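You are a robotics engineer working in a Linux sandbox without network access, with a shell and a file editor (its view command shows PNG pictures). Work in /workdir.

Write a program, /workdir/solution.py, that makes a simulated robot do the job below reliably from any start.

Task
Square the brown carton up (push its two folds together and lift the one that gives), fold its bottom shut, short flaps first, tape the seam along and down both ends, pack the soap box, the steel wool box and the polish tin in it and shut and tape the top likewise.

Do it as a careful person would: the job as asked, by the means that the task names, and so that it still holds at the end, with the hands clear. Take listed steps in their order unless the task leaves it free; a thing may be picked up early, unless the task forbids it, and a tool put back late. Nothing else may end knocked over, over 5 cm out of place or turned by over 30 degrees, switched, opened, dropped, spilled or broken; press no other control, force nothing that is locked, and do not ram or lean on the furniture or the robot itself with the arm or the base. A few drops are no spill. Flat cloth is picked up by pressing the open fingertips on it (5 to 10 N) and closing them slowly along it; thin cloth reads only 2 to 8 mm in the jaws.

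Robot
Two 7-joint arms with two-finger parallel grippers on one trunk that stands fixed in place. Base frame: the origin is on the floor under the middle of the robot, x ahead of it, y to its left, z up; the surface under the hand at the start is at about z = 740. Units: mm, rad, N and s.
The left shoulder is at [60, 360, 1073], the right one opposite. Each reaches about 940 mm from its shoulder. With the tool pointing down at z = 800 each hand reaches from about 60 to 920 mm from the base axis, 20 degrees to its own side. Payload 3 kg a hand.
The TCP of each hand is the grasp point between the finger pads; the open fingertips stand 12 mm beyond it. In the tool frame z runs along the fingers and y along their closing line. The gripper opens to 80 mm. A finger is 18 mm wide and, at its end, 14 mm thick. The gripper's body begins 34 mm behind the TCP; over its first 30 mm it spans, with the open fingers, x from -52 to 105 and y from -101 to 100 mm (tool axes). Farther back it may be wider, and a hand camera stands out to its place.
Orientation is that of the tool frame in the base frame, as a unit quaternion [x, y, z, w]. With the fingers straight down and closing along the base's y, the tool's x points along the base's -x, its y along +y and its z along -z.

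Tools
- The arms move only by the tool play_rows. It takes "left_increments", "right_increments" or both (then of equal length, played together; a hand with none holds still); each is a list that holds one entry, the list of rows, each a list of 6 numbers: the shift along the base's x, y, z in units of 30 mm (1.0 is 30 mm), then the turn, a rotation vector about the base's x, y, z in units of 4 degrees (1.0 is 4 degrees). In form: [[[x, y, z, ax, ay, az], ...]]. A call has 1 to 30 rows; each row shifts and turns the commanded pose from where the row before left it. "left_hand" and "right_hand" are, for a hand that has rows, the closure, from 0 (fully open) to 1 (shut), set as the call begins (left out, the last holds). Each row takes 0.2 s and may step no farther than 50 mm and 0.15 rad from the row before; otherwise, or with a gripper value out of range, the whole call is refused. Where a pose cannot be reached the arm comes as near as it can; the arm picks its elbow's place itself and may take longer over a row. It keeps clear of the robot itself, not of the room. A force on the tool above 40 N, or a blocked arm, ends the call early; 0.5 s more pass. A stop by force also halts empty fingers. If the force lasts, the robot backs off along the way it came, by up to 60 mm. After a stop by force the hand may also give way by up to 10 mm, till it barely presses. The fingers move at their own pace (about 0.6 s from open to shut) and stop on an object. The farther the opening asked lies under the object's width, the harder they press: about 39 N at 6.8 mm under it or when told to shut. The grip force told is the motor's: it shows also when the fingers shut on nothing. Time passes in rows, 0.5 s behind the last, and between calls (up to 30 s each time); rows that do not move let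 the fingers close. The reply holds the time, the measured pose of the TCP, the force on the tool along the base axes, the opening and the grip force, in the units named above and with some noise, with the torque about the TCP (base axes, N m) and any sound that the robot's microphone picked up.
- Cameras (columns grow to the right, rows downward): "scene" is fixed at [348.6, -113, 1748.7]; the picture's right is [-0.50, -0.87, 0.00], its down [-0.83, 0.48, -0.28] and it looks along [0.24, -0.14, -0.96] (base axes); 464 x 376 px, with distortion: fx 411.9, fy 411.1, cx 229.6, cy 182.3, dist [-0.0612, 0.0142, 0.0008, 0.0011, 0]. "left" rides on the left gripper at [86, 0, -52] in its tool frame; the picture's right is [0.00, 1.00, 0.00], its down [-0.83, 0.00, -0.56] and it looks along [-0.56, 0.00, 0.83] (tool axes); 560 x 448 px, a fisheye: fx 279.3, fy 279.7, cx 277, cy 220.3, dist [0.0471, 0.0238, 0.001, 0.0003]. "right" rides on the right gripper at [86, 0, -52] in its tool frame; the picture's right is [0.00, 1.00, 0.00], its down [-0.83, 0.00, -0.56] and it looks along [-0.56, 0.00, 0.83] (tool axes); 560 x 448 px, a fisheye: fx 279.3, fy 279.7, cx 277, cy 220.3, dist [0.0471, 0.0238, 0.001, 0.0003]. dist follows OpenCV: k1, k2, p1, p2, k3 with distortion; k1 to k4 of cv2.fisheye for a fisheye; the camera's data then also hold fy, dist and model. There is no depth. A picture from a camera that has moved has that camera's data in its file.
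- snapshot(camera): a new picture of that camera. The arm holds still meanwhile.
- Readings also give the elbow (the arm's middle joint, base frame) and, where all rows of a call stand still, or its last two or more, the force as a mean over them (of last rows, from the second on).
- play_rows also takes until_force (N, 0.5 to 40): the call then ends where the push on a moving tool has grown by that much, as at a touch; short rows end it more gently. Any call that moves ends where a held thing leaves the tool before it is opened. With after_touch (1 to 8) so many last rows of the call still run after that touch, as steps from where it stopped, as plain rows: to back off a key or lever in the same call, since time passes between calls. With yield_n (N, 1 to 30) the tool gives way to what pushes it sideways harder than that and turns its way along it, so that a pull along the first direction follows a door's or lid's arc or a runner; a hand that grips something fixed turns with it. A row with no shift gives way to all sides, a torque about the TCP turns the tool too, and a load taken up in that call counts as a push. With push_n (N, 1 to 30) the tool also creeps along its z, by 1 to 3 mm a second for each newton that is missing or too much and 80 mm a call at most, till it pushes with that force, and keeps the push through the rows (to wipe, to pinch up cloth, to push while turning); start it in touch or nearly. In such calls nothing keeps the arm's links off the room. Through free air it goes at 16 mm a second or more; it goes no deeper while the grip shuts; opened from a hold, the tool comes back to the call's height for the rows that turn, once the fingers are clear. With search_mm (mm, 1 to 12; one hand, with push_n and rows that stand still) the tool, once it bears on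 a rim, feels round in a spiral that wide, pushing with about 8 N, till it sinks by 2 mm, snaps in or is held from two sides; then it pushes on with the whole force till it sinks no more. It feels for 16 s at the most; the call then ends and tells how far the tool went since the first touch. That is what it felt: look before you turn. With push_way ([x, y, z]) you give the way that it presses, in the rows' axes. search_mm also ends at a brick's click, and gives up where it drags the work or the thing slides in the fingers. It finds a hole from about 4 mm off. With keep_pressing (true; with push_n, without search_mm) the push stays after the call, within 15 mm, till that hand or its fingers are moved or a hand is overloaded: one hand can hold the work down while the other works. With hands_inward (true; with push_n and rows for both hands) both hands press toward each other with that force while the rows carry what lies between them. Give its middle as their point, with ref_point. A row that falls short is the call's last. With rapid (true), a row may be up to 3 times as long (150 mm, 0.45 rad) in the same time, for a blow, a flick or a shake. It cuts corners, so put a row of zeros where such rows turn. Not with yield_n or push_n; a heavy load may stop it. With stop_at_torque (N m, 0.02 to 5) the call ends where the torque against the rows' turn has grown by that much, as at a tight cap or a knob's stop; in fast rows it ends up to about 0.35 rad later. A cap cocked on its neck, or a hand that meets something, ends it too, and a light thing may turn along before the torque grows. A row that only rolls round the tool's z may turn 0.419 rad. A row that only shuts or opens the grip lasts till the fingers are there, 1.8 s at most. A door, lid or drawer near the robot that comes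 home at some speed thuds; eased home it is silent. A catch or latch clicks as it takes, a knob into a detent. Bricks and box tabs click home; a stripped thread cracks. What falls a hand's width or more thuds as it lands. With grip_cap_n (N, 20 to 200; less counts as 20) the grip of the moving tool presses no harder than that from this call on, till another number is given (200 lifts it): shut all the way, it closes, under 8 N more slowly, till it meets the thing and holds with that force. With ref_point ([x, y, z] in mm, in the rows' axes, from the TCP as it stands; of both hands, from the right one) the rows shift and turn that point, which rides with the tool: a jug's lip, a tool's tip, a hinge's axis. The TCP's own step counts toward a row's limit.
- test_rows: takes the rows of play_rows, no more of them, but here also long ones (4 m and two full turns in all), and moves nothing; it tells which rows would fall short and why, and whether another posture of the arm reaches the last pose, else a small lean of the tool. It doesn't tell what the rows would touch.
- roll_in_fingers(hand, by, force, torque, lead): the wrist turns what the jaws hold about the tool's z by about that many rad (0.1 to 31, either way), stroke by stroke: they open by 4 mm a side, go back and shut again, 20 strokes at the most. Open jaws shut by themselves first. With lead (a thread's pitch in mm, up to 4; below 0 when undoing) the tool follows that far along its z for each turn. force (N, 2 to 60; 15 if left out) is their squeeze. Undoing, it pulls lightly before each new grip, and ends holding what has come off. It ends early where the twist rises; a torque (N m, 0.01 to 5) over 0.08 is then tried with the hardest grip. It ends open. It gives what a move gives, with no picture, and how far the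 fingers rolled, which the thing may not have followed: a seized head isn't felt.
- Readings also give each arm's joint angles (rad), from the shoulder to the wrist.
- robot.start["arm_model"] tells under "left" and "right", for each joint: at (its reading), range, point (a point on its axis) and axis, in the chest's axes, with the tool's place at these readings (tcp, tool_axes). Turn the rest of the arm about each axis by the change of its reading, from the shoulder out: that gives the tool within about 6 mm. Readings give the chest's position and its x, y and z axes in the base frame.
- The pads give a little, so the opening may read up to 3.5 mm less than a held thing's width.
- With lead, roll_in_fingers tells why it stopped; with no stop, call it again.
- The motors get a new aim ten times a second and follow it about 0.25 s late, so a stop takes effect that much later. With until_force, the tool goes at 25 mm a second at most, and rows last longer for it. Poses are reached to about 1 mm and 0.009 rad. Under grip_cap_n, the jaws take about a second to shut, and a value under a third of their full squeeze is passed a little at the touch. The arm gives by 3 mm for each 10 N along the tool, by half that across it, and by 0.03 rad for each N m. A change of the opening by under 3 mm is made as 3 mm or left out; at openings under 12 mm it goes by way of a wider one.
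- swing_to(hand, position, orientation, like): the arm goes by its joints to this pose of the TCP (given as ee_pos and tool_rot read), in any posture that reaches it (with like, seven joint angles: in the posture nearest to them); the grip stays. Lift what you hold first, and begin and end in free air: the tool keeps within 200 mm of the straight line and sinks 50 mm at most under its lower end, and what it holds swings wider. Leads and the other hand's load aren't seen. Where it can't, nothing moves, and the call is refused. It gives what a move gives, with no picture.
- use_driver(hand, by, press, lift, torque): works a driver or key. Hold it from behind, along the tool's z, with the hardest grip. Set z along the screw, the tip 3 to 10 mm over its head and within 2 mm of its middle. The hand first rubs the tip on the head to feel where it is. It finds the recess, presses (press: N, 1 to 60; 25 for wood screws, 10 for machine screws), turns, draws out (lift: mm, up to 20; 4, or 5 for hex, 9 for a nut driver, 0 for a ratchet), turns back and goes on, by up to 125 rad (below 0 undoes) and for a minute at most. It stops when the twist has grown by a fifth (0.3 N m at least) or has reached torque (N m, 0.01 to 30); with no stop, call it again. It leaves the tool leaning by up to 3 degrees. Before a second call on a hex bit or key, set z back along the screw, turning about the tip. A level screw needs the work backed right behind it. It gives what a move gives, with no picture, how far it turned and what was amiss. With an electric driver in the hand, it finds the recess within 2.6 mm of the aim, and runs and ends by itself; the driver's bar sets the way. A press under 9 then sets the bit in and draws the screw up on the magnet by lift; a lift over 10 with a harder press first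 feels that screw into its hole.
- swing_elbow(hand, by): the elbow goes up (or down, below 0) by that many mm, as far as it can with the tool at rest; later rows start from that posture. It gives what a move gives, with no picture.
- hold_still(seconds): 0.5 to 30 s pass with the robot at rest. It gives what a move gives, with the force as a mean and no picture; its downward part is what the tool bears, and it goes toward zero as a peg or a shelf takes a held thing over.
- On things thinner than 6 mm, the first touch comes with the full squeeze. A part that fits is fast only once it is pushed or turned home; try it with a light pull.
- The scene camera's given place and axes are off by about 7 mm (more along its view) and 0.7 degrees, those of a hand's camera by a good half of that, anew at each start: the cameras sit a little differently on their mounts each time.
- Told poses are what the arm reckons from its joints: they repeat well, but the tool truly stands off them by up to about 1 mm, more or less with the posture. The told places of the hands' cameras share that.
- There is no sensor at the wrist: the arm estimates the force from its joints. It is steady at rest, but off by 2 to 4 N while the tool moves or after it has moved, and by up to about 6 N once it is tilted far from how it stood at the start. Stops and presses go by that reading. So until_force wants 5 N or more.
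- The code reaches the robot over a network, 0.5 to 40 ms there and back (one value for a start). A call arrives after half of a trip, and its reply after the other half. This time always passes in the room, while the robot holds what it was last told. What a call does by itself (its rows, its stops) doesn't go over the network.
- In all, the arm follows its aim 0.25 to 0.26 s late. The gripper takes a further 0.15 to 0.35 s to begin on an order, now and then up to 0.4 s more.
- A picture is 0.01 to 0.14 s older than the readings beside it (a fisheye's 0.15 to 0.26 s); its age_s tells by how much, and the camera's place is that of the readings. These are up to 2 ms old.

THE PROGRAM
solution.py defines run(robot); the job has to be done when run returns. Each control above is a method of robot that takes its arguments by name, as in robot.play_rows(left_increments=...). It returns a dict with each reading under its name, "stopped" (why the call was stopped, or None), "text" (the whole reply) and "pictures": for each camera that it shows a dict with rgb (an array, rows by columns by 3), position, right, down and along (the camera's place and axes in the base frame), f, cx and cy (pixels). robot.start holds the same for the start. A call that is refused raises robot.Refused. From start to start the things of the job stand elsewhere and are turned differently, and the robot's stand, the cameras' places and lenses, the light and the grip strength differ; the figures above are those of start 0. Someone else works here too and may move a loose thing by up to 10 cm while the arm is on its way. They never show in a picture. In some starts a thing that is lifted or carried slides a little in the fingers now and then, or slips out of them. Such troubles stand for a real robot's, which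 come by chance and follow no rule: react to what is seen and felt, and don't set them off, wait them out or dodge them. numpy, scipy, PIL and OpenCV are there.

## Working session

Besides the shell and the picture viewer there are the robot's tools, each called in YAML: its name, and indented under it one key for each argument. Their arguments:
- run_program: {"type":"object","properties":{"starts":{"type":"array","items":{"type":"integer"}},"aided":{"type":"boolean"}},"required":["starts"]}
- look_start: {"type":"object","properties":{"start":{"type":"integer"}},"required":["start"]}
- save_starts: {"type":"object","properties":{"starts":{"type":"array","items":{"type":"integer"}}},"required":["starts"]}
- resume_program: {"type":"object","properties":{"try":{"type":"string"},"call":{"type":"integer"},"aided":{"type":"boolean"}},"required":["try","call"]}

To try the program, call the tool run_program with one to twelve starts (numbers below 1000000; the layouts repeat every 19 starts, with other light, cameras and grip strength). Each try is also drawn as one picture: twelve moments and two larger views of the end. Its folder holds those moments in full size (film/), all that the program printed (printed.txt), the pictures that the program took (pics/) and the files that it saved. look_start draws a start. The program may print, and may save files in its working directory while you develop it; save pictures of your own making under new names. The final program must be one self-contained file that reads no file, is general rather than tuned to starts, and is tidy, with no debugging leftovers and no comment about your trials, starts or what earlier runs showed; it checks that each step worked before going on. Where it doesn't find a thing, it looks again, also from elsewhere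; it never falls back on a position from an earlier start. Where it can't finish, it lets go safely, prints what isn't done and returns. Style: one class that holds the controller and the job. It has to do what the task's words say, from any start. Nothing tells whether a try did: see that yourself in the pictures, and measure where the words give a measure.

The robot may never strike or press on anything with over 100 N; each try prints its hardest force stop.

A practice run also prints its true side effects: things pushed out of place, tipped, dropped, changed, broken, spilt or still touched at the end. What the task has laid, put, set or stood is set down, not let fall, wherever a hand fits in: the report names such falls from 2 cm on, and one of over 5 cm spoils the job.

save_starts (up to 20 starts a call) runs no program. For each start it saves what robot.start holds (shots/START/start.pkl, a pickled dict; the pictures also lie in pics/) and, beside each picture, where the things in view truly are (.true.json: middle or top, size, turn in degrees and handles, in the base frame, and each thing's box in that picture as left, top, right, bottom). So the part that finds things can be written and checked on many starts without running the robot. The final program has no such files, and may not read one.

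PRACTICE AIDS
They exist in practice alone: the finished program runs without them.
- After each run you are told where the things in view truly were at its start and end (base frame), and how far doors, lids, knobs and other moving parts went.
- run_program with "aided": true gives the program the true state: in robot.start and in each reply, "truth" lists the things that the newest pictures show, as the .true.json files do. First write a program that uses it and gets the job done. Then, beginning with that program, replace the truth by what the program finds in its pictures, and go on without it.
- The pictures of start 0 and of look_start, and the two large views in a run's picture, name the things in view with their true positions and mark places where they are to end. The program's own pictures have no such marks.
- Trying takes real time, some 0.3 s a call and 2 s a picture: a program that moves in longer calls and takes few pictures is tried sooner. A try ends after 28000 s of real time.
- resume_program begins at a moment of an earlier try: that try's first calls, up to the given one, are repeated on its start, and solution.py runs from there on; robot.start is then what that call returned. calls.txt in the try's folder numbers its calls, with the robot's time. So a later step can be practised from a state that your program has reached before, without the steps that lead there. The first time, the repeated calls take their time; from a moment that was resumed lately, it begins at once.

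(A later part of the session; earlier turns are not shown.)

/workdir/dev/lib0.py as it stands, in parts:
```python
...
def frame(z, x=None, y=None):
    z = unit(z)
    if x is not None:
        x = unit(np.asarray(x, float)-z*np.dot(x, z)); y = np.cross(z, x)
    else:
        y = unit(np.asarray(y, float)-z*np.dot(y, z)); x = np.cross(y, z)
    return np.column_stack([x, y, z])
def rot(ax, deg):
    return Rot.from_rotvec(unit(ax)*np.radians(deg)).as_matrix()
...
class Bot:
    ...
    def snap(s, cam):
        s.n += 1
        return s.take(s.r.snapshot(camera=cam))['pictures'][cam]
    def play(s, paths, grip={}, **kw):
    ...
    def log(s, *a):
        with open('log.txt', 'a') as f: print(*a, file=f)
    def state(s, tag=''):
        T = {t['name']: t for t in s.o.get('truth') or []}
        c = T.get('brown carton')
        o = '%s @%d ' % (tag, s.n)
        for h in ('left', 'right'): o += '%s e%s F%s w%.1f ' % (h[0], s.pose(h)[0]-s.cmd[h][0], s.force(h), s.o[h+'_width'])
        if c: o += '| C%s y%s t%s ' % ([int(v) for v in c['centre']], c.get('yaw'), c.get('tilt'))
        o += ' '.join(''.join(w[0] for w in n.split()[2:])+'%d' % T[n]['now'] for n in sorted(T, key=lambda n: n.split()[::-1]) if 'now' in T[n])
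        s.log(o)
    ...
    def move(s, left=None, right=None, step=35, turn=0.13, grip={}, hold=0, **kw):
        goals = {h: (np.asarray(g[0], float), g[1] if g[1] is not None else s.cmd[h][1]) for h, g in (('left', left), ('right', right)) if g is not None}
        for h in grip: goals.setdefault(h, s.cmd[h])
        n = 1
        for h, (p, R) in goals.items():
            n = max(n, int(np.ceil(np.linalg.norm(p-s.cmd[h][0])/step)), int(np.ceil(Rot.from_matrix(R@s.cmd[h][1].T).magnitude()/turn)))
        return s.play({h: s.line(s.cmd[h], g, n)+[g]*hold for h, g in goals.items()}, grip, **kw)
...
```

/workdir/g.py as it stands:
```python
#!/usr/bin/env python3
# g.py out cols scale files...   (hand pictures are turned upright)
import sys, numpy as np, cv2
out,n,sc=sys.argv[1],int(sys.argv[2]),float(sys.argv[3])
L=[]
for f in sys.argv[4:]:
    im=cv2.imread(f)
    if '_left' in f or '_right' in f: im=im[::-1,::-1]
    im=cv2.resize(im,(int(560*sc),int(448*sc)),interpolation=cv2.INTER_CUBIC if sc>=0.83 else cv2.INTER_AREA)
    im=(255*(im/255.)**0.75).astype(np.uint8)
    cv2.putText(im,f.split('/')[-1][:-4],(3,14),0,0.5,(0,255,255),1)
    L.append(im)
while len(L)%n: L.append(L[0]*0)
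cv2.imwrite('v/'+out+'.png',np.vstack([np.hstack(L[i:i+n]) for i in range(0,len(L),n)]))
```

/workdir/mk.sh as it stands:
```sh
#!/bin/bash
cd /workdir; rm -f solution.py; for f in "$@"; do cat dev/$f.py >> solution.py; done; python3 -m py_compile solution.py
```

resume_program:
  try: "005_start9"
  call: 22
  aided: true

```text
start 9: the program ran to its end; ended at 67 s after 13 calls; force stops 1, the hardest at 40 N; side effects: none; picture: runs/007_start9/film.png
truly, at the start (base frame, mm): brown carton middle [593.0, -142.0, 742.0], turned -113.0 degrees; soap box middle [680.0, 79.0, 757.0], turned -169.0 degrees; brown carton inside top [552.0, -124.0, 818.0], turned -113.0 degrees; steel wool box middle [537.0, 79.0, 760.0], turned 134.0 degrees; polish tin middle [403.0, -63.0, 756.0], turned -105.0 degrees; brown carton back bottom flap middle [452.0, -245.0, 751.0], turned to 0.0 degrees (shut 90.0, open 0.0); brown carton back wall middle [534.0, -280.0, 751.0], turned to 178.0 degrees (shut 90.0, open 0.0); orange cloth middle [763.0, 230.0, 766.0], its own corners [[837.0, 193.0, 743.0], [753.0, 278.0, 743.0], [665.0, 285.0, 743.0], [762.0, 106.0, 743.0]], 28% lying open; brown carton back top flap middle [616.0, -315.0, 751.0], turned to 0.0 degrees (shut 90.0, open 0.0); brown carton front bottom flap middle [512.0, -107.0, 742.0], turned to 0.0 degrees (shut 90.0, open 0.0); brown carton left bottom flap middle [529.0, -76.0, 748.0], turned to 0.0 degrees (shut 90.0, open 0.0); red tape gun middle [574.0, -536.0, 769.0], turned 10.0 degrees; brown carton left wall middle [607.0, -110.0, 748.0], turned to 2.0 degrees (shut 90.0, open 0.0); brown carton front top flap middle [675.0, -177.0, 742.0], turned to 0.0 degrees (shut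 90.0, open 0.0); brown carton left top flap middle [685.0, -143.0, 748.0], turned to 0.0 degrees (shut 90.0, open 0.0)
truly, at the end (base frame, mm): brown carton middle [568.0, -196.0, 742.0], turned -113.0 degrees; soap box middle [686.0, 87.0, 757.0], turned -168.0 degrees; steel wool box middle [537.0, 79.0, 760.0], turned 134.0 degrees; polish tin middle [403.0, -63.0, 756.0], turned -105.0 degrees; brown carton right wall middle [523.0, -300.0, 819.0], turned to 88.7 degrees (shut 90.0, open 0.0); orange cloth middle [763.0, 230.0, 766.0], its own corners [[837.0, 193.0, 743.0], [753.0, 278.0, 743.0], [665.0, 285.0, 743.0], [762.0, 106.0, 743.0]], 28% lying open; brown carton right bottom flap middle [445.0, -267.0, 818.0], turned to -0.0 degrees (shut 90.0, open 0.0); brown carton right top flap middle [602.0, -333.0, 818.0], turned to -0.0 degrees (shut 90.0, open 0.0); brown carton back wall middle [566.0, -199.0, 895.0], turned to 91.3 degrees (shut 90.0, open 0.0); brown carton back bottom flap middle [484.0, -164.0, 895.0], turned to 0.0 degrees (shut 90.0, open 0.0); brown carton back top flap middle [648.0, -233.0, 895.0], turned to 0.0 degrees (shut 90.0, open 0.0); brown carton left wall middle [610.0, -94.0, 819.0], turned to 88.7 degrees (shut 90.0, open 0.0); brown carton left bottom flap middle [532.0, -61.0, 819.0], turned to 0.0 degrees (shut 90.0, open 0.0); brown carton left top flap middle [689.0, -127.0, 819.0], turned to 0.0 degrees (shut 90.0, open 0.0); brown carton front bottom flap middle [486.0, -161.0, 742.0], turned to 0.1 degrees (shut 90.0, open 0.0); brown carton front top flap middle [649.0, -230.0, 742.0], turned to 0.0 degrees (shut 90.0, open 0.0)
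truly, parts that move: brown carton back bottom flap turns from 90 (shut) to 0 (open) degrees: 0 at the start, 0 to 0 on the way, 0 at the end; brown carton back wall turns from 90 (shut) to 0 (open) degrees: 178 at the start, 45 to 178 on the way, 91.3 at the end; brown carton back top flap turns from 90 (shut) to 0 (open) degrees: 0 at the start, 0 to 0 on the way, 0 at the end; brown carton front bottom flap turns from 90 (shut) to 0 (open) degrees: 0 at the start, 0 to 0.1 on the way, 0.1 at the end; brown carton left bottom flap turns from 90 (shut) to 0 (open) degrees: 0 at the start, 0 to 0 on the way, 0 at the end; brown carton left wall turns from 90 (shut) to 0 (open) degrees: 2 at the start, 2 to 135.1 on the way, 88.7 at the end; brown carton front top flap turns from 90 (shut) to 0 (open) degrees: 0 at the start, 0 to 0 on the way, 0 at the end; brown carton left top flap turns from 90 (shut) to 0 (open) degrees: 0 at the start, 0 to 0 on the way, 0 at the end
```

```bash
cd /workdir; R=$(ls -d runs/* | tail -1); cat $R/log.txt
```

```text
---- 135 0
ready l -125.2 6.7 F 0.0 0.4 r 179.6 129.8 F 2.6 0.9 | 63.2 0 0 @ 2
arc90 l -126.1 6.9 F -2.7 -0.3 r 112.9 145.6 F 3.1 -1.1 | 100.9 0 27 @ 3
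arc115 l -139.2 12.7 F -27.4 4.0 r 65.6 128.6 F 30.7 -0.4 | 133.1 7 48 @ 4
   note@5: stopped in row 6 (right hand): the force on the tool passed its limit at 40 N (the readings are from after the stop); the commanded pose is now the measured one
down l -139.0 14.8 F -0.5 2.7 r 68.6 124.2 F 4.2 3.4 | 134.6 6 56 @ 5
left away l -300.4 57.6 F 1.0 0.2 r 65.8 125.2 F 1.4 -0.1 | 128.2 0 50 @ 7
goal l -300.8 57.8 F 0.9 -0.5 r 46.8 112.5 F 12.1 30.4 | 135.1 0 43 @ 8
back l -300.8 57.3 F 0.9 -0.9 r 52.4 129.8 F 1.5 0.3 | 125.5 0 32 @ 9
back l -300.7 57.4 F 0.8 -0.2 r 92.7 146.3 F 0.6 -0.6 | 109.7 0 32 @ 10
free l -300.6 57.3 F 0.9 -0.3 r 201.8 146.6 F 2.1 -0.3 | 88.7 0 32 @ 11
free l -300.7 57.3 F 0.9 -0.4 r 202.1 174.2 F 2.3 0.4 | 88.7 0 32 @ 12
 @13 l e[-0.4  0.8 -2.5] F[-0.2 -0.9 -0.4] w45.0 r e[-0.9  3.6  1. ] F[ 0.2 -2.6  0.4] w44.2 | C[568, -196, 742] y-113.0 t0 bbf0 fbf0 lbf0 rbf0 btf0 ftf0 ltf0 rtf0 bw91 lw88 rw88
```

```bash
cd /workdir; tail -3 runs/007_start9/calls.txt; cat > dev/e1.py <<'E'
def run(robot):
    b = Bot(robot)
    c = b.truth['brown carton']; C = np.array(c['centre']); C[2]=818.5
    a = rot(Z, c['yaw'])@X; bb=np.cross(Z,a)
    beta=np.radians(30); 
    d = -Z*np.cos(np.radians(40))+bb*np.sin(np.radians(40))
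    def hands(gap, M=np.eye(3), P=C, up=0):
        out={}
        for h,n in (('left',a),('right',-a)):
            R=frame(n*np.cos(beta)+d*np.sin(beta), x=d)
            p=-n*(113.5+gap)+5*Z-R@[-9,0,12]
            out[h]=(P+M@p+up*Z, M@R)
        return out
    b.move(**hands(30,up=110),grip={'left':70,'right':70},hold=1); b.state('above')
    b.move(**hands(15),hold=1); b.state('beside')
    b.move(**hands(-3),step=4,hold=2); b.state('squeeze')
    b.snap('scene')
    b.move(**hands(-3,up=30),step=8,hold=2); b.state('lift')
    def rotate(t0,t1):
        P=[hands(-3,rot(-a,t),C+Z*(30+50*np.sin(np.radians(min(t*2,90))))) for t in np.linspace(t0,t1,11)[1:]]
        b.play({h:[p[h] for p in P]+[P[-1][h]] for h in P[0]}); b.state('rot%d'%t1)
    rotate(0,45); rotate(45,90)
    M=rot(Z,23)@rot(-a,90); P=np.array([560,-190,740+126.])
    b.move(**hands(-3,M,P,up=15),step=8,turn=0.05,hold=2); b.state('over')
    b.move(**hands(-3,M,P,up=1),step=4,hold=2); b.state('down')
    b.log([ (n[13:],t['centre'],t.get('pivot')) for n,t in b.truth.items() if 'flap' in n])
    b.move(**hands(15,M,P,up=1),step=4,hold=2); b.state('open')
    b.snap('scene')
    b.move(**hands(60,M,P,up=180),hold=2); b.state('open')
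    b.snap('left'); b.snap('right'); b.snap('scene'); b.state()
    b.log([ (n[13:],t['centre'],t.get('pivot')) for n,t in b.truth.items() if 'flap' in n])
E
./mk.sh lib0 e1
```

```text
33 63.7 s play_rows
34 66.6 s play_rows
35 66.6 s snapshot
```

resume_program:
  try: "007_start9"
  call: 35
  aided: true

```text
start 9: the program ran to its end; ended at 90 s after 15 calls; force stops 1, the hardest at 40 N; side effects: none; picture: runs/008_start9/film.png
truly, at the start (base frame, mm): brown carton middle [593.0, -142.0, 742.0], turned -113.0 degrees; soap box middle [680.0, 79.0, 757.0], turned -169.0 degrees; brown carton inside top [552.0, -124.0, 818.0], turned -113.0 degrees; steel wool box middle [537.0, 79.0, 760.0], turned 134.0 degrees; polish tin middle [403.0, -63.0, 756.0], turned -105.0 degrees; brown carton back bottom flap middle [452.0, -245.0, 751.0], turned to 0.0 degrees (shut 90.0, open 0.0); brown carton back wall middle [534.0, -280.0, 751.0], turned to 178.0 degrees (shut 90.0, open 0.0); orange cloth middle [763.0, 230.0, 766.0], its own corners [[837.0, 193.0, 743.0], [753.0, 278.0, 743.0], [665.0, 285.0, 743.0], [762.0, 106.0, 743.0]], 28% lying open; brown carton back top flap middle [616.0, -315.0, 751.0], turned to 0.0 degrees (shut 90.0, open 0.0); brown carton front bottom flap middle [512.0, -107.0, 742.0], turned to 0.0 degrees (shut 90.0, open 0.0); brown carton left bottom flap middle [529.0, -76.0, 748.0], turned to 0.0 degrees (shut 90.0, open 0.0); red tape gun middle [574.0, -536.0, 769.0], turned 10.0 degrees; brown carton left wall middle [607.0, -110.0, 748.0], turned to 2.0 degrees (shut 90.0, open 0.0); brown carton front top flap middle [675.0, -177.0, 742.0], turned to 0.0 degrees (shut 90.0, open 0.0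); brown carton left top flap middle [685.0, -143.0, 748.0], turned to 0.0 degrees (shut 90.0, open 0.0)
truly, at the end (base frame, mm): brown carton middle [481.0, -190.0, 866.0], turned -90.0 degrees; brown carton inside top [558.0, -190.0, 911.0], turned -90.0 degrees; steel wool box middle [536.0, 79.0, 760.0], turned 134.0 degrees; polish tin middle [403.0, -63.0, 756.0], turned -105.0 degrees; brown carton right bottom flap middle [558.0, -302.0, 951.0], turned to -0.0 degrees (shut 90.0, open 0.0); brown carton left bottom flap middle [557.0, -78.0, 951.0], turned to 0.0 degrees (shut 90.0, open 0.0); brown carton right wall middle [559.0, -302.0, 866.0], turned to 89.5 degrees (shut 90.0, open 0.0); brown carton left wall middle [557.0, -78.0, 866.0], turned to 89.5 degrees (shut 90.0, open 0.0); brown carton back bottom flap middle [635.0, -190.0, 955.0], turned to 0.0 degrees (shut 90.0, open 0.0); brown carton front bottom flap middle [481.0, -190.0, 955.0], turned to 0.1 degrees (shut 90.0, open 0.0); brown carton back wall middle [635.0, -190.0, 866.0], turned to 90.5 degrees (shut 90.0, open 0.0); brown carton left top flap middle [557.0, -78.0, 782.0], turned to 0.0 degrees (shut 90.0, open 0.0); brown carton right top flap middle [558.0, -302.0, 782.0], turned to -0.0 degrees (shut 90.0, open 0.0); red tape gun middle [574.0, -536.0, 769.0], turned 10.0 degrees; brown carton back top flap middle [634.0, -190.0, 778.0], turned to 1.1 degrees (shut 90.0, open 0.0); brown carton front top flap middle [481.0, -190.0, 778.0], turned to 0.1 degrees (shut 90.0, open 0.0)
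truly, parts that move: brown carton back bottom flap turns from 90 (shut) to 0 (open) degrees: 0 at the start, 0 to 0 on the way, 0 at the end; brown carton back wall turns from 90 (shut) to 0 (open) degrees: 178 at the start, 45 to 178 on the way, 90.5 at the end; brown carton back top flap turns from 90 (shut) to 0 (open) degrees: 0 at the start, 0 to 1.1 on the way, 1.1 at the end; brown carton front bottom flap turns from 90 (shut) to 0 (open) degrees: 0 at the start, 0 to 0.1 on the way, 0.1 at the end; brown carton left bottom flap turns from 90 (shut) to 0 (open) degrees: 0 at the start, 0 to 0 on the way, 0 at the end; brown carton left wall turns from 90 (shut) to 0 (open) degrees: 2 at the start, 2 to 135.1 on the way, 89.5 at the end; brown carton front top flap turns from 90 (shut) to 0 (open) degrees: 0 at the start, 0 to 0.1 on the way, 0.1 at the end; brown carton left top flap turns from 90 (shut) to 0 (open) degrees: 0 at the start, 0 to 0 on the way, 0 at the end
```

```bash
cd /workdir; R=$(ls -d runs/* | tail -1); cat $R/log.txt; ./g.py a 3 0.8 $(ls $R/pics/*.png | tail -n 5)
```

```text
above @1 l e[0.4 0.8 1. ] F[-4.  -1.5 -2.4] w70.1 r e[ 0.8 -0.8 -0. ] F[ 1.9 -3.4 -1.3] w70.1 | C[568, -196, 742] y-113.0 t0 bbf0 fbf0 lbf0 rbf0 btf0 ftf0 ltf0 rtf0 bw91 lw88 rw88
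beside @2 l e[ 0.  -0.   0.7] F[-5.  -2.3 -0.4] w70.1 r e[ 0.7 -0.8  0.4] F[-0.4 -4.1 -1.1] w70.1 | C[568, -196, 742] y-113.0 t0 bbf0 fbf0 lbf0 rbf0 btf0 ftf0 ltf0 rtf0 bw91 lw88 rw88
squeeze @3 l e[2.5 3.1 0.5] F[-3.5  3.2 -2.3] w70.1 r e[ 0.6 -2.9  0.6] F[-1.8 -8.1  0.6] w70.1 | C[568, -195, 742] y-113.0 t0 bbf0 fbf0 lbf0 rbf0 btf0 ftf0 ltf0 rtf0 bw90 lw90 rw90
lift @5 l e[2.3 2.7 0.1] F[-3.4  2.3 -4.1] w70.1 r e[-0.1 -3.  -0.2] F[ 0.  -6.9 -2.9] w70.1 | C[568, -196, 771] y-113.0 t0 bbf0 fbf0 lbf0 rbf0 btf0 ftf0 ltf0 rtf0 bw89 lw90 rw90
rot45 @6 l e[2.2 3.4 0.4] F[-0.7  0.7 -2.8] w70.1 r e[ 0.6 -2.8  0.2] F[-1.9 -8.4 -2.1] w70.1 | C[517, -173, 845] y-113.0 t46 bbf0 fbf0 lbf0 rbf0 btf0 ftf0 ltf0 rtf0 bw90 lw89 rw89
rot90 @7 l e[ 2.4  3.2 -0. ] F[-1.4  1.4 -2.1] w69.9 r e[ 0.7 -2.9  0.3] F[-1.4 -6.1  0.9] w70.1 | C[497, -165, 902] y-113.0 t92 bbf0 fbf0 lbf0 rbf0 btf0 ftf0 ltf0 rtf0 bw89 lw90 rw90
over @8 l e[1.3 2.6 0.1] F[-3.4  2.8 -3.2] w70.1 r e[ 1.1 -3.6  0.4] F[-0.7 -7.9 -0.1] w70.1 | C[482, -190, 885] y-90.0 t93 bbf0 fbf0 lbf0 rbf0 btf0 ftf0 ltf0 rtf0 bw89 lw90 rw90
down @9 l e[2.1 2.2 1.1] F[-5.8  3.1 -0.7] w70.1 r e[ 1.3 -3.9  1.7] F[ 2.3 -8.6  1.1] w70.1 | C[483, -190, 871] y-90.0 t92 bbf0 fbf0 lbf0 rbf0 btf1 ftf0 ltf0 rtf0 bw89 lw90 rw90
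[('right bottom flap', [562.0, -302.0, 954.0], [561.0, -302.0, 916.0]), ('right top flap', [556.0, -302.0, 784.0], [558.0, -302.0, 822.0]), ('back bottom flap', [640.0, -191.0, 955.0], [638.0, -191.0, 917.0]), ('back top flap', [633.0, -191.0, 778.0], [635.0, -191.0, 816.0]), ('left bottom flap', [563.0, -79.0, 954.0], [562.0, -79.0, 916.0]), ('left top flap', [558.0, -79.0, 784.0], [559.0, -79.0, 822.0]), ('front bottom flap', [486.0, -190.0, 960.0], [485.0, -190.0, 922.0]), ('front top flap', [480.0, -190.0, 783.0], [481.0, -190.0, 821.0])]
open @10 l e[0.6 0.3 0.8] F[-3.3 -3.2 -2.2] w70.1 r e[ 0.9 -0.9  0.7] F[-0.2 -1.2 -2.3] w70.1 | C[481, -190, 866] y-90.0 t90 bbf0 fbf0 lbf0 rbf0 btf1 ftf0 ltf0 rtf0 bw90 lw89 rw89
open @12 l e[0.4 0.5 0.8] F[-5.2 -2.3 -3. ] w70.1 r e[ 1.  -0.6  1. ] F[-0.1 -1.6 -0.6] w70.1 | C[481, -190, 866] y-90.0 t90 bbf0 fbf0 lbf0 rbf0 btf1 ltf0 rtf0 bw90 lw89 rw89
 @15 l e[0.4 0.5 0.8] F[-5.2 -2.3 -3. ] w70.1 r e[ 1.  -0.6  1. ] F[-0.1 -1.6 -0.6] w70.1 | C[481, -190, 866] y-90.0 t90 bbf0 fbf0 lbf0 rbf0 btf1 ftf0 ltf0 rtf0 bw90 lw89 rw89
[('right bottom flap', [558.0, -302.0, 951.0], [558.0, -302.0, 913.0]), ('right top flap', [558.0, -302.0, 782.0], [558.0, -302.0, 820.0]), ('back bottom flap', [635.0, -190.0, 955.0], [635.0, -190.0, 917.0]), ('back top flap', [634.0, -190.0, 778.0], [635.0, -190.0, 816.0]), ('left bottom flap', [557.0, -78.0, 951.0], [557.0, -78.0, 913.0]), ('left top flap', [557.0, -78.0, 782.0], [557.0, -78.0, 820.0]), ('front bottom flap', [481.0, -190.0, 955.0], [481.0, -190.0, 917.0]), ('front top flap', [481.0, -190.0, 778.0], [481.0, -190.0, 816.0])]
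```

View /workdir/v/a.png

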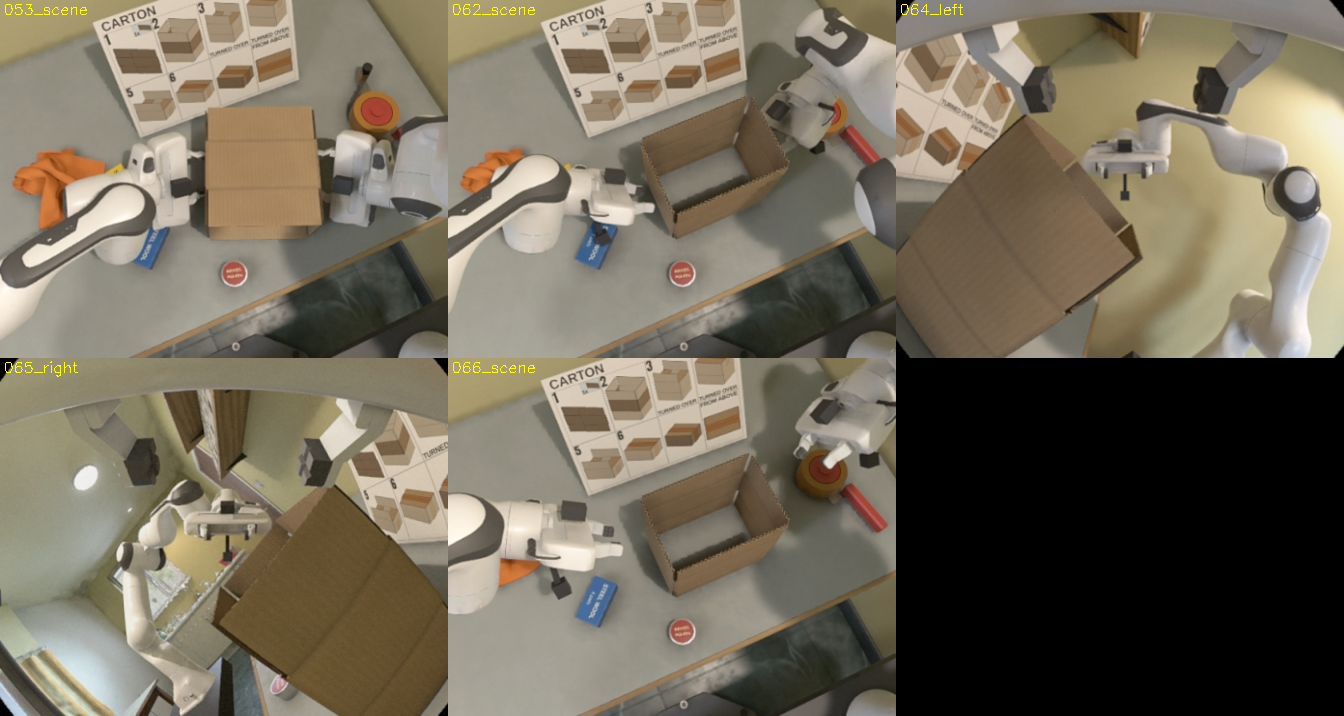

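```bash
cd /workdir; tail -1 runs/008_start9/calls.txt; cat > dev/e1.py <<'E'
def run(robot):
    b = Bot(robot)
    P=np.array([558,-190,0.])
    def pose(n, half, zh, ang, r, beta, off=0):
        be=np.radians(beta); t=np.radians(ang)
        R=frame(n*np.cos(be)-Z*np.sin(be), x=-Z)
        e=n*np.sin(t)+Z*np.cos(t); m=-n*np.cos(t)+Z*np.sin(t)
        c=P-n*half+zh*Z+e*r+m*(1.75+off)
        k=np.clip(-R[:,0]@m*8,-1,1)
        return c-R@[9*k,0,12]+m*9*(1-abs(k))*abs(R[:,0]@m), R
    def both(ang,r,off=0): return {h:pose(n,112,913,ang,r,35,off) for h,n in (('left',-Y),('right',Y))}
    rr=lambda t: np.interp(t,[0,30,60,90],[50,45,30,26])
    def arc(t0,t1):
        Q=[both(t,rr(t)) for t in np.linspace(t0,t1,int(abs(t1-t0)/7)+2)[1:]]
        b.play({h:[p[h] for p in Q]+[Q[-1][h]]*2 for h in Q[0]}); b.state('arc%d'%t1)
    b.move(**both(0,80,40),grip={'left':20,'right':20},hold=1); b.state('above')
    b.move(**both(0,50,3),hold=2); b.state('beside')
    arc(0,15); arc(15,0); arc(0,45); arc(45,0); arc(0,90); b.snap('scene'); arc(90,30); arc(30,110); arc(110,40); arc(40,125); arc(125,50); arc(50,125)
    b.move(**both(125,26),hold=55); b.state('held'); arc(125,50)
    b.move(**both(0,100,40),hold=1); b.state('above')
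    b.snap('scene')
E
./mk.sh lib0 e1
```

```text
50 89.9 s snapshot
```

resume_program:
  try: "008_start9"
  call: 50
  aided: true

```text
start 9: the program ran to its end; ended at 140 s after 19 calls; force stops 0; side effects: none; picture: runs/009_start9/film.png
truly, at the start (base frame, mm): brown carton middle [593.0, -142.0, 742.0], turned -113.0 degrees; soap box middle [680.0, 79.0, 757.0], turned -169.0 degrees; brown carton inside top [552.0, -124.0, 818.0], turned -113.0 degrees; steel wool box middle [537.0, 79.0, 760.0], turned 134.0 degrees; polish tin middle [403.0, -63.0, 756.0], turned -105.0 degrees; brown carton back bottom flap middle [452.0, -245.0, 751.0], turned to 0.0 degrees (shut 90.0, open 0.0); brown carton back wall middle [534.0, -280.0, 751.0], turned to 178.0 degrees (shut 90.0, open 0.0); orange cloth middle [763.0, 230.0, 766.0], its own corners [[837.0, 193.0, 743.0], [753.0, 278.0, 743.0], [665.0, 285.0, 743.0], [762.0, 106.0, 743.0]], 28% lying open; brown carton back top flap middle [616.0, -315.0, 751.0], turned to 0.0 degrees (shut 90.0, open 0.0); brown carton front bottom flap middle [512.0, -107.0, 742.0], turned to 0.0 degrees (shut 90.0, open 0.0); brown carton left bottom flap middle [529.0, -76.0, 748.0], turned to 0.0 degrees (shut 90.0, open 0.0); red tape gun middle [574.0, -536.0, 769.0], turned 10.0 degrees; brown carton left wall middle [607.0, -110.0, 748.0], turned to 2.0 degrees (shut 90.0, open 0.0); brown carton front top flap middle [675.0, -177.0, 742.0], turned to 0.0 degrees (shut 90.0, open 0.0); brown carton left top flap middle [685.0, -143.0, 748.0], turned to 0.0 degrees (shut 90.0, open 0.0)
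truly, at the end (base frame, mm): brown carton middle [480.0, -191.0, 866.0], turned -89.0 degrees; soap box middle [686.0, 87.0, 757.0], turned -168.0 degrees; brown carton inside top [557.0, -190.0, 911.0], turned -89.0 degrees; steel wool box middle [536.0, 79.0, 760.0], turned 134.0 degrees; polish tin middle [403.0, -63.0, 756.0], turned -105.0 degrees; brown carton left bottom flap middle [555.0, -115.0, 925.0], turned to 72.8 degrees (shut 90.0, open 0.0); brown carton right bottom flap middle [558.0, -266.0, 924.0], turned to 73.2 degrees (shut 90.0, open 0.0); brown carton left wall middle [555.0, -79.0, 866.0], turned to 89.1 degrees (shut 90.0, open 0.0); brown carton right wall middle [559.0, -303.0, 866.0], turned to 89.1 degrees (shut 90.0, open 0.0); brown carton back bottom flap middle [634.0, -191.0, 955.0], turned to 0.0 degrees (shut 90.0, open 0.0); brown carton front bottom flap middle [480.0, -191.0, 955.0], turned to 0.1 degrees (shut 90.0, open 0.0); brown carton back wall middle [634.0, -191.0, 866.0], turned to 90.9 degrees (shut 90.0, open 0.0); brown carton left top flap middle [555.0, -79.0, 782.0], turned to -0.0 degrees (shut 90.0, open 0.0); brown carton right top flap middle [558.0, -303.0, 782.0], turned to -0.0 degrees (shut 90.0, open 0.0); brown carton back top flap middle [633.0, -191.0, 778.0], turned to 0.5 degrees (shut 90.0, open 0.0); brown carton front top flap middle [481.0, -191.0, 778.0], turned to 1.0 degrees (shut 90.0, open 0.0)
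truly, parts that move: brown carton back bottom flap turns from 90 (shut) to 0 (open) degrees: 0 at the start, 0 to 0 on the way, 0 at the end; brown carton back wall turns from 90 (shut) to 0 (open) degrees: 178 at the start, 89.8 to 178 on the way, 90.9 at the end; brown carton back top flap turns from 90 (shut) to 0 (open) degrees: 0 at the start, 0 to 1.6 on the way, 0.5 at the end; brown carton front bottom flap turns from 90 (shut) to 0 (open) degrees: 0 at the start, 0 to 0.1 on the way, 0.1 at the end; brown carton left bottom flap turns from 90 (shut) to 0 (open) degrees: 0 at the start, 0 to 121.2 on the way, 72.8 at the end; brown carton left wall turns from 90 (shut) to 0 (open) degrees: 2 at the start, 2 to 90.2 on the way, 89.1 at the end; brown carton front top flap turns from 90 (shut) to 0 (open) degrees: 0 at the start, -0.1 to 1.1 on the way, 1 at the end; brown carton left top flap turns from 90 (shut) to 0 (open) degrees: 0 at the start, 0 to 0 on the way, -0 at the end
```

```bash
cd /workdir; R=$(ls -d runs/* | tail -1); cat $R/log.txt | sed 's/e\[[^]]*\] //g; s/ w2[0-9.]*//g'
```

```text
above @1 l F[-4.2 -2.8 -0.7] r F[ 0.4 -2.  -2.3] | C[481, -190, 866] y-90.0 t90 bbf0 fbf0 lbf0 rbf0 btf1 ltf0 rtf0 bw90 lw89 rw89
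beside @2 l F[-3.9 -3.4 -0.6] r F[ 1.8 -2.6 -1. ] | C[481, -190, 866] y-90.0 t90 bbf0 fbf0 lbf0 rbf0 btf1 ftf0 ltf0 rtf0 bw90 lw89 rw89
arc15 @3 l F[-6.2  1.2  2.7] r F[ 3.2 -8.5  3.2] | C[482, -191, 866] y-90.0 t90 bbf0 fbf0 lbf13 rbf13 btf1 ftf0 ltf0 rtf0 bw90 lw89 rw89
arc0 @4 l F[-4.5 -2.3 -2.2] r F[ 1.4 -2.5  0.9] | C[481, -191, 866] y-90.0 t90 bbf0 fbf0 lbf1 rbf1 btf1 ftf0 ltf0 rtf0 bw90 lw89 rw89
arc45 @5 l F[-3.4  6.1 -1.8] r F[ 2.2 -8.9 -0.3] | C[481, -193, 866] y-90.0 t90 bbf0 fbf0 lbf39 rbf43 btf1 ftf0 ltf0 rtf0 bw90 lw89 rw89
arc0 @6 l F[-5.3 -3.3 -2.9] r F[ 2.1 -2.3  0.2] | C[480, -193, 866] y-89.0 t90 bbf0 fbf0 lbf17 rbf19 btf1 ftf0 ltf0 rtf0 bw90 lw89 rw89
arc90 @7 l F[-5.2 -4.4  6.6] r F[ 0.2 -0.1  5.8] | C[480, -193, 866] y-89.0 t90 bbf0 fbf0 lbf82 rbf86 btf0 ftf0 ltf0 rtf0 bw90 lw89 rw89
arc30 @9 l F[-4.1 -2.  -2.2] r F[ 1.2 -2.6  0.2] | C[480, -192, 866] y-89.0 t90 bbf0 fbf0 lbf41 rbf43 btf0 ftf0 ltf0 rtf0 bw90 lw89 rw89
arc110 @10 l F[-4.8 -4.8  4.9] r F[3.5 0.9 5.6] | C[480, -191, 866] y-89.0 t90 bbf0 fbf0 lbf104 rbf105 btf0 ftf0 ltf0 rtf0 bw90 lw89 rw89
arc40 @11 l F[-4.6 -1.6 -2.6] r F[ 0.2 -2.3  1. ] | C[480, -191, 866] y-89.0 t90 bbf0 fbf0 lbf53 rbf53 btf0 ftf0 ltf0 rtf0 bw90 lw89 rw89
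arc125 @12 l F[-4.5 -7.1  2.7] r F[ 1.2 -0.5  5.8] | C[480, -191, 866] y-89.0 t90 bbf0 fbf0 lbf119 rbf120 btf0 ftf1 ltf0 rtf0 bw90 lw89 rw89
arc50 @13 l F[-4.5 -1.5 -2.1] r F[ 0.3 -4.9  0.1] | C[480, -191, 866] y-89.0 t90 bbf0 fbf0 lbf61 rbf62 btf0 ftf1 ltf0 rtf0 bw90 lw89 rw89
arc125 @14 l F[-4.5 -5.3  4.5] r F[-1.3  0.3  4.2] | C[480, -191, 866] y-89.0 t90 bbf0 fbf0 lbf120 rbf121 btf0 ftf1 ltf0 rtf0 bw90 lw89 rw89
held @16 l F[-4.6 -4.9  3.6] r F[-1.3  0.2  4.2] | C[480, -191, 866] y-89.0 t90 bbf0 fbf0 lbf121 rbf121 btf0 ftf1 ltf0 rtf0 bw90 lw89 rw89
arc50 @17 l F[-5.  -2.8 -3.1] r F[-0.5 -5.1 -0.3] | C[480, -191, 866] y-89.0 t90 bbf0 fbf0 lbf72 rbf73 btf0 ftf1 ltf0 rtf0 bw90 lw89 rw89
above @18 l F[-4.5 -2.8 -0.5] r F[ 0.3 -2.5  0.1] | C[480, -191, 866] y-89.0 t90 bbf0 fbf0 lbf72 rbf73 btf0 ftf1 ltf0 rtf0 bw90 lw89 rw89
```

```bash
cd /workdir; tail -1 runs/009_start9/calls.txt; cat > dev/e1.py <<'E'
def run(robot):
    b = Bot(robot)
    P=np.array([557,-191,0.])
    R0=frame(-Z,x=-Y); p0=np.array([480,-191,975.])
    b.move(left=(b.cmd['left'][0]+[0,40,60],None),right=(b.cmd['right'][0]+[0,-60,40],None),grip={'left':40})
    b.move(left=(p0+50*Z,R0),hold=1); b.move(left=(p0,R0),step=15,hold=1)
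    b.move(grip={'left':0},hold=4); b.state('pinch')
    b.move(left=(p0+20*Z,R0),step=8,hold=1); b.state('lift')
    Q=np.array([520,-191,0.])
    b.play({'left':[(P+(Q-P)*t**3+rot(Z,-91*t)@(p0-P)+Z*(20+25*np.sin(np.pi*t)**.5),rot(Z,-91*t)@R0) for t in np.linspace(0,1,19)[1:]]}); b.state('turned')
    b.move(left=(b.cmd['left'][0]-20*Z,None),step=5,hold=1); b.move(grip={'left':40},hold=4); b.state('set')
    b.move(left=(b.cmd['left'][0]+50*Z,None),step=15)
    b.snap('scene'); b.state()
    c=b.truth['brown carton']; P=np.array(c['centre'])-77*Y; P[2]=0
    def pose(n, half, zh, ang, r, beta, off=0):
        be=np.radians(beta); t=np.radians(ang)
        R=frame(n*np.cos(be)-Z*np.sin(be), x=-Z)
        e=n*np.sin(t)+Z*np.cos(t); m=-n*np.cos(t)+Z*np.sin(t)
        c=P-n*half+zh*Z+e*r+m*(1.75+off)
        k=np.clip(-R[:,0]@m*8,-1,1)
        return c-R@[9*k,0,12]+m*9*(1-abs(k))*abs(R[:,0]@m), R
    def both(ang,r,off=0): return {h:pose(n,77,917,ang,r,35,off) for h,n in (('left',-Y),('right',Y))}
    def arc(t0,t1,off=-1):
        Q=[both(t,45,off) for t in np.linspace(t0,t1,int(abs(t1-t0)/7)+2)[1:]]
        b.play({h:[p[h] for p in Q]+[Q[-1][h]]*2 for h in Q[0]}); b.state('arc%d'%t1)
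    b.move(**both(0,120,50),grip={'left':30,'right':30},hold=1); b.state('above')
    b.move(**both(0,45,20)); b.move(**both(0,45,3),hold=2); b.state('beside')
    arc(0,45); arc(45,75); arc(75,90); arc(89,90,-4); b.snap('scene'); arc(90,30); arc(30,90,-3)
    b.move(**both(90,45,-3),hold=149); b.state('held30'); arc(90,30); arc(30,90,-3)
    b.move(left=both(90,77,-3)['left'],right=both(90,35,-3)['right'],step=4,hold=2); b.state('slide')
    b.move(left=b.cmd['left'],right=both(90,0,60)['right'],step=10,hold=2); b.state('right off')
    b.snap('right'); b.snap('scene')
E
./mk.sh lib0 e1; cat > lg <<'E'
#!/bin/bash
cd /workdir; R=$(ls -d runs/* | tail -1); cat $R/log.txt | sed 's/  */ /g; s/\[ /[/g'; tail -1 $R/calls.txt; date
E
chmod +x lg
```

```text
69 140.0 s snapshot
```

resume_program:
  try: "009_start9"
  call: 69
  aided: true

```text
start 9: the program crashed; ended at 169 s after 16 calls; force stops 2, the hardest at 54 N; side effects: stock box back bottom is still touched; stock box front bottom is still touched; picture: runs/010_start9/film.png
truly, at the start (base frame, mm): brown carton middle [593.0, -142.0, 742.0], turned -113.0 degrees; soap box middle [680.0, 79.0, 757.0], turned -169.0 degrees; brown carton inside top [552.0, -124.0, 818.0], turned -113.0 degrees; steel wool box middle [537.0, 79.0, 760.0], turned 134.0 degrees; polish tin middle [403.0, -63.0, 756.0], turned -105.0 degrees; brown carton back bottom flap middle [452.0, -245.0, 751.0], turned to 0.0 degrees (shut 90.0, open 0.0); brown carton back wall middle [534.0, -280.0, 751.0], turned to 178.0 degrees (shut 90.0, open 0.0); orange cloth middle [763.0, 230.0, 766.0], its own corners [[837.0, 193.0, 743.0], [753.0, 278.0, 743.0], [665.0, 285.0, 743.0], [762.0, 106.0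, 743.0]], 28% lying open; brown carton back top flap middle [616.0, -315.0, 751.0], turned to 0.0 degrees (shut 90.0, open 0.0); brown carton front bottom flap middle [512.0, -107.0, 742.0], turned to 0.0 degrees (shut 90.0, open 0.0); brown carton left bottom flap middle [529.0, -76.0, 748.0], turned to 0.0 degrees (shut 90.0, open 0.0); red tape gun middle [574.0, -536.0, 769.0], turned 10.0 degrees; brown carton left wall middle [607.0, -110.0, 748.0], turned to 2.0 degrees (shut 90.0, open 0.0); brown carton front top flap middle [675.0, -177.0, 742.0], turned to 0.0 degrees (shut 90.0, open 0.0); brown carton left top flap middle [685.0, -143.0, 748.0], turned to 0.0 degrees (shut 90.0, open 0.0)
truly, at the end (base frame, mm): brown carton middle [529.0, -116.0, 866.0], turned 178.0 degrees; soap box middle [686.0, 87.0, 757.0], turned -168.0 degrees; brown carton inside top [526.0, -192.0, 911.0], turned 178.0 degrees; polish tin middle [403.0, -63.0, 756.0], turned -105.0 degrees; brown carton front bottom flap middle [529.0, -121.0, 955.0], turned to 7.5 degrees (shut 90.0, open 0.0); brown carton back bottom flap middle [522.0, -264.0, 955.0], turned to 7.6 degrees (shut 90.0, open 0.0); brown carton back wall middle [522.0, -269.0, 866.0], turned to 90.6 degrees (shut 90.0, open 0.0); brown carton left bottom flap middle [600.0, -195.0, 924.0], turned to 72.9 degrees (shut 90.0, open 0.0); brown carton right bottom flap middle [450.0, -190.0, 924.0], turned to 73.2 degrees (shut 90.0, open 0.0); brown carton left wall middle [637.0, -197.0, 866.0], turned to 89.4 degrees (shut 90.0, open 0.0); brown carton right wall middle [413.0, -188.0, 866.0], turned to 89.4 degrees (shut 90.0, open 0.0); brown carton back top flap middle [522.0, -269.0, 778.0], turned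 to 1.0 degrees (shut 90.0, open 0.0); brown carton front top flap middle [529.0, -115.0, 778.0], turned to -0.6 degrees (shut 90.0, open 0.0); brown carton left top flap middle [637.0, -197.0, 782.0], turned to -0.0 degrees (shut 90.0, open 0.0); brown carton right top flap middle [413.0, -188.0, 782.0], turned to -0.0 degrees (shut 90.0, open 0.0); red tape gun middle [574.0, -536.0, 769.0], turned 10.0 degrees
truly, parts that move: brown carton back bottom flap turns from 90 (shut) to 0 (open) degrees: 0 at the start, 0 to 8 on the way, 7.6 at the end; brown carton back wall turns from 90 (shut) to 0 (open) degrees: 178 at the start, 90.1 to 178 on the way, 90.6 at the end; brown carton back top flap turns from 90 (shut) to 0 (open) degrees: 0 at the start, 0 to 1.6 on the way, 1 at the end; brown carton front bottom flap turns from 90 (shut) to 0 (open) degrees: 0 at the start, -2.1 to 8.2 on the way, 7.5 at the end; brown carton left bottom flap turns from 90 (shut) to 0 (open) degrees: 0 at the start, 0 to 121.2 on the way, 72.9 at the end; brown carton left wall turns from 90 (shut) to 0 (open) degrees: 2 at the start, 2 to 89.9 on the way, 89.4 at the end; brown carton front top flap turns from 90 (shut) to 0 (open) degrees: 0 at the start, -0.6 to 1.1 on the way, -0.6 at the end; brown carton left top flap turns from 90 (shut) to 0 (open) degrees: 0 at the start, 0 to 0 on the way, -0 at the end
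Traceback (most recent call last):
  File "solution.py", line 114, in run
    arc(0,45); arc(45,75); arc(75,90); arc(89,90,-4); b.snap('scene'); arc(90,30); arc(30,90,-3)
                           ~~~^^^^^^^
  File "solution.py", line 111, in arc
    b.play({h:[p[h] for p in Q]+[Q[-1][h]]*2 for h in Q[0]}); b.state('arc%d'%t1)
    ~~~~~~^^^^^^^^^^^^^^^^^^^^^^^^^^^^^^^^^^^^^^^^^^^^^^^^^^
  File "solution.py", line 51, in play
    o = s.take(s.r.play_rows(**args))
               ~~~~~~~~~~~~~^^^^^^^^
Refused: row 1 steps farther than a row can; nothing moved
```

```bash
cd /workdir; ./lg | sed 's/e\[[^]]*\] //g'; R=$(ls -d runs/* | tail -1); ./g.py a 4 0.7 $(ls $R/pics/*.png | tail -n 4)
```

```text
pinch @4 l F[0.3 -0.6 1.9] w3.2 r F[1.4 -1.8 1.7] w20.0 | C[480, -191, 866] y-89.0 t90 bbf0 fbf0 lbf72 rbf73 btf0 ftf0 ltf0 rtf0 bw91 lw88 rw88
lift @5 l F[-0.4 0.1 0.6] w3.2 r F[0.9 -1.8 1.4] w20.0 | C[478, -191, 886] y-90.0 t92 bbf0 fbf-2 lbf72 rbf73 btf0 ftf0 ltf0 rtf0 bw91 lw88 rw88
turned @6 l F[0. 0.4 0.2] w3.2 r F[-0.2 -2.9 0.4] w20.0 | C[522, -111, 887] y179.0 t92 bbf0 fbf-2 lbf72 rbf73 btf0 ftf0 ltf0 rtf0 bw92 lw87 rw87
set @8 l F[0.2 0.2 1.1] w40.2 r F[-0.2 -3.1 0.4] w20.0 | C[522, -114, 866] y179.0 t90 bbf0 fbf0 lbf72 rbf73 btf0 ftf0 ltf0 rtf0 bw92 lw87 rw87
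 @10 l F[1. -1.4 -0.2] w40.2 r F[0.2 -4.4 -0.5] w20.0 | C[522, -114, 866] y179.0 t90 bbf0 fbf0 lbf72 rbf73 btf0 ftf0 ltf0 rtf0 bw92 lw87 rw87
above @11 l F[-5.2 -2.2 -1.4] w30.2 r F[0.5 -4.1 0.2] w30.1 | C[522, -114, 866] y179.0 t90 bbf0 fbf0 lbf72 rbf73 btf0 ftf0 ltf0 rtf0 bw92 lw87 rw87
beside @13 l F[-4.3 -1.8 -1.1] w30.2 r F[0.5 -3. 0.2] w30.1 | C[522, -114, 866] y179.0 t90 bbf0 fbf0 lbf72 rbf73 btf0 ftf0 ltf0 rtf0 bw92 lw87 rw87
 note@14: stopped in row 6 (right hand): the force on the tool passed its limit at 54 N (the readings are from after the stop); the commanded pose is now the measured one
arc45 @14 l F[-2.7 2.8 -1.1] w30.2 r F[2. -6.2 -1.5] w30.1 | C[524, -115, 866] y178.0 t90 bbf8 fbf8 lbf72 rbf73 btf1 ftf0 ltf0 rtf0 bw90 lw89 rw89
 note@15: stopped in row 2 (right hand): the force on the tool passed its limit at 41 N (the readings are from after the stop); the commanded pose is now the measured one
arc75 @15 l F[-5.3 3. 1.9] w30.4 r F[0.4 -8.4 2.1] w29.9 | C[529, -116, 866] y178.0 t90 bbf7 fbf7 lbf72 rbf73 btf1 ftf0 ltf0 rtf0 bw90 lw89 rw89
84 169.0 s play_rows
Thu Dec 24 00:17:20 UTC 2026
```

View /workdir/v/a.png

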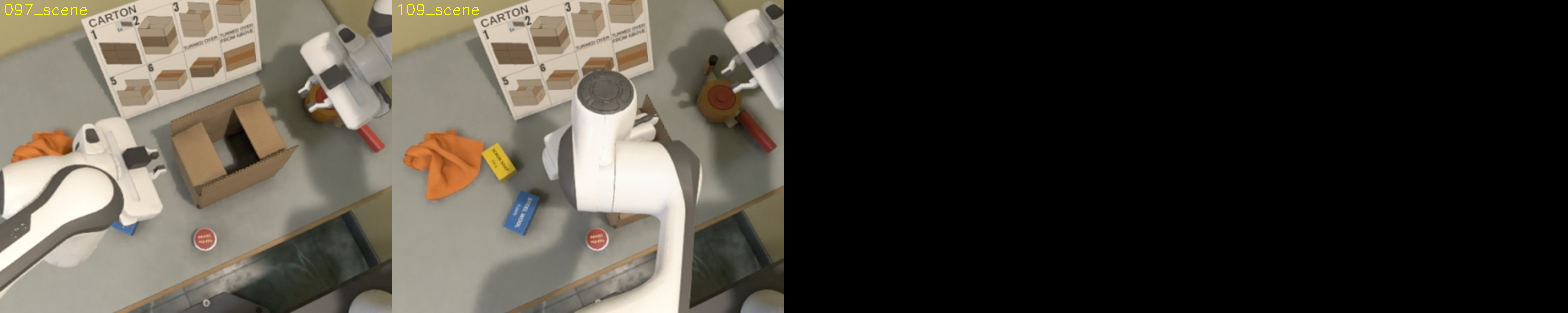

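```bash
cd /workdir; cat > dev/e1.py <<'E'
def run(robot):
    b = Bot(robot)
    P=np.array([558,-190,0.])
    def pose(n, half, zh, ang, r, beta, off=0):
        be=np.radians(beta); t=np.radians(ang)
        z=n*np.cos(be)-Z*np.sin(be); up=n*np.sin(be)+Z*np.cos(be)
        R=frame(z, x=-X)
        e=n*np.sin(t)+Z*np.cos(t); m=-n*np.cos(t)+Z*np.sin(t)
        c=P-n*half+zh*Z+e*r+m*(1.75+off+max(0,-14*up@m))
        return c-12*z-40*up, R
    def both(ang,r,off=0): return {h:pose(n,112,913,ang,r,np.interp(ang,[60,130],[45,58]),off) for h,n in (('left',-Y),('right',Y))}
    rr=lambda t: np.interp(t,[0,60,130],[45,42,38])
    def arc(t0,t1):
        Q=[both(t,rr(t)) for t in np.linspace(t0,t1,int(abs(t1-t0)/7)+2)[1:]]
        b.play({h:[p[h] for p in Q]+[Q[-1][h]]*2 for h in Q[0]}); b.state('arc%d'%t1)
    b.move(**both(0,100,40),grip={'left':80,'right':80},hold=1); b.state('above')
    b.move(**both(0,45,3),hold=2); b.state('beside')
    arc(0,45); arc(45,90); arc(90,130); arc(130,138); arc(138,143); b.snap('scene'); arc(143,60)
    for w in (10,10,20):
        arc(60,143)
        b.move(**both(143,38),hold=w*5-1); b.state('held%d'%w); arc(143,60)
        if b.truth['brown carton left bottom flap']['now']>91: break
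    b.move(**both(0,100,40),hold=1); b.state('above')
    b.move(**both(0,100,40),hold=59); b.state('above')
E
./mk.sh lib0 e1
```

```text
(no output)
```

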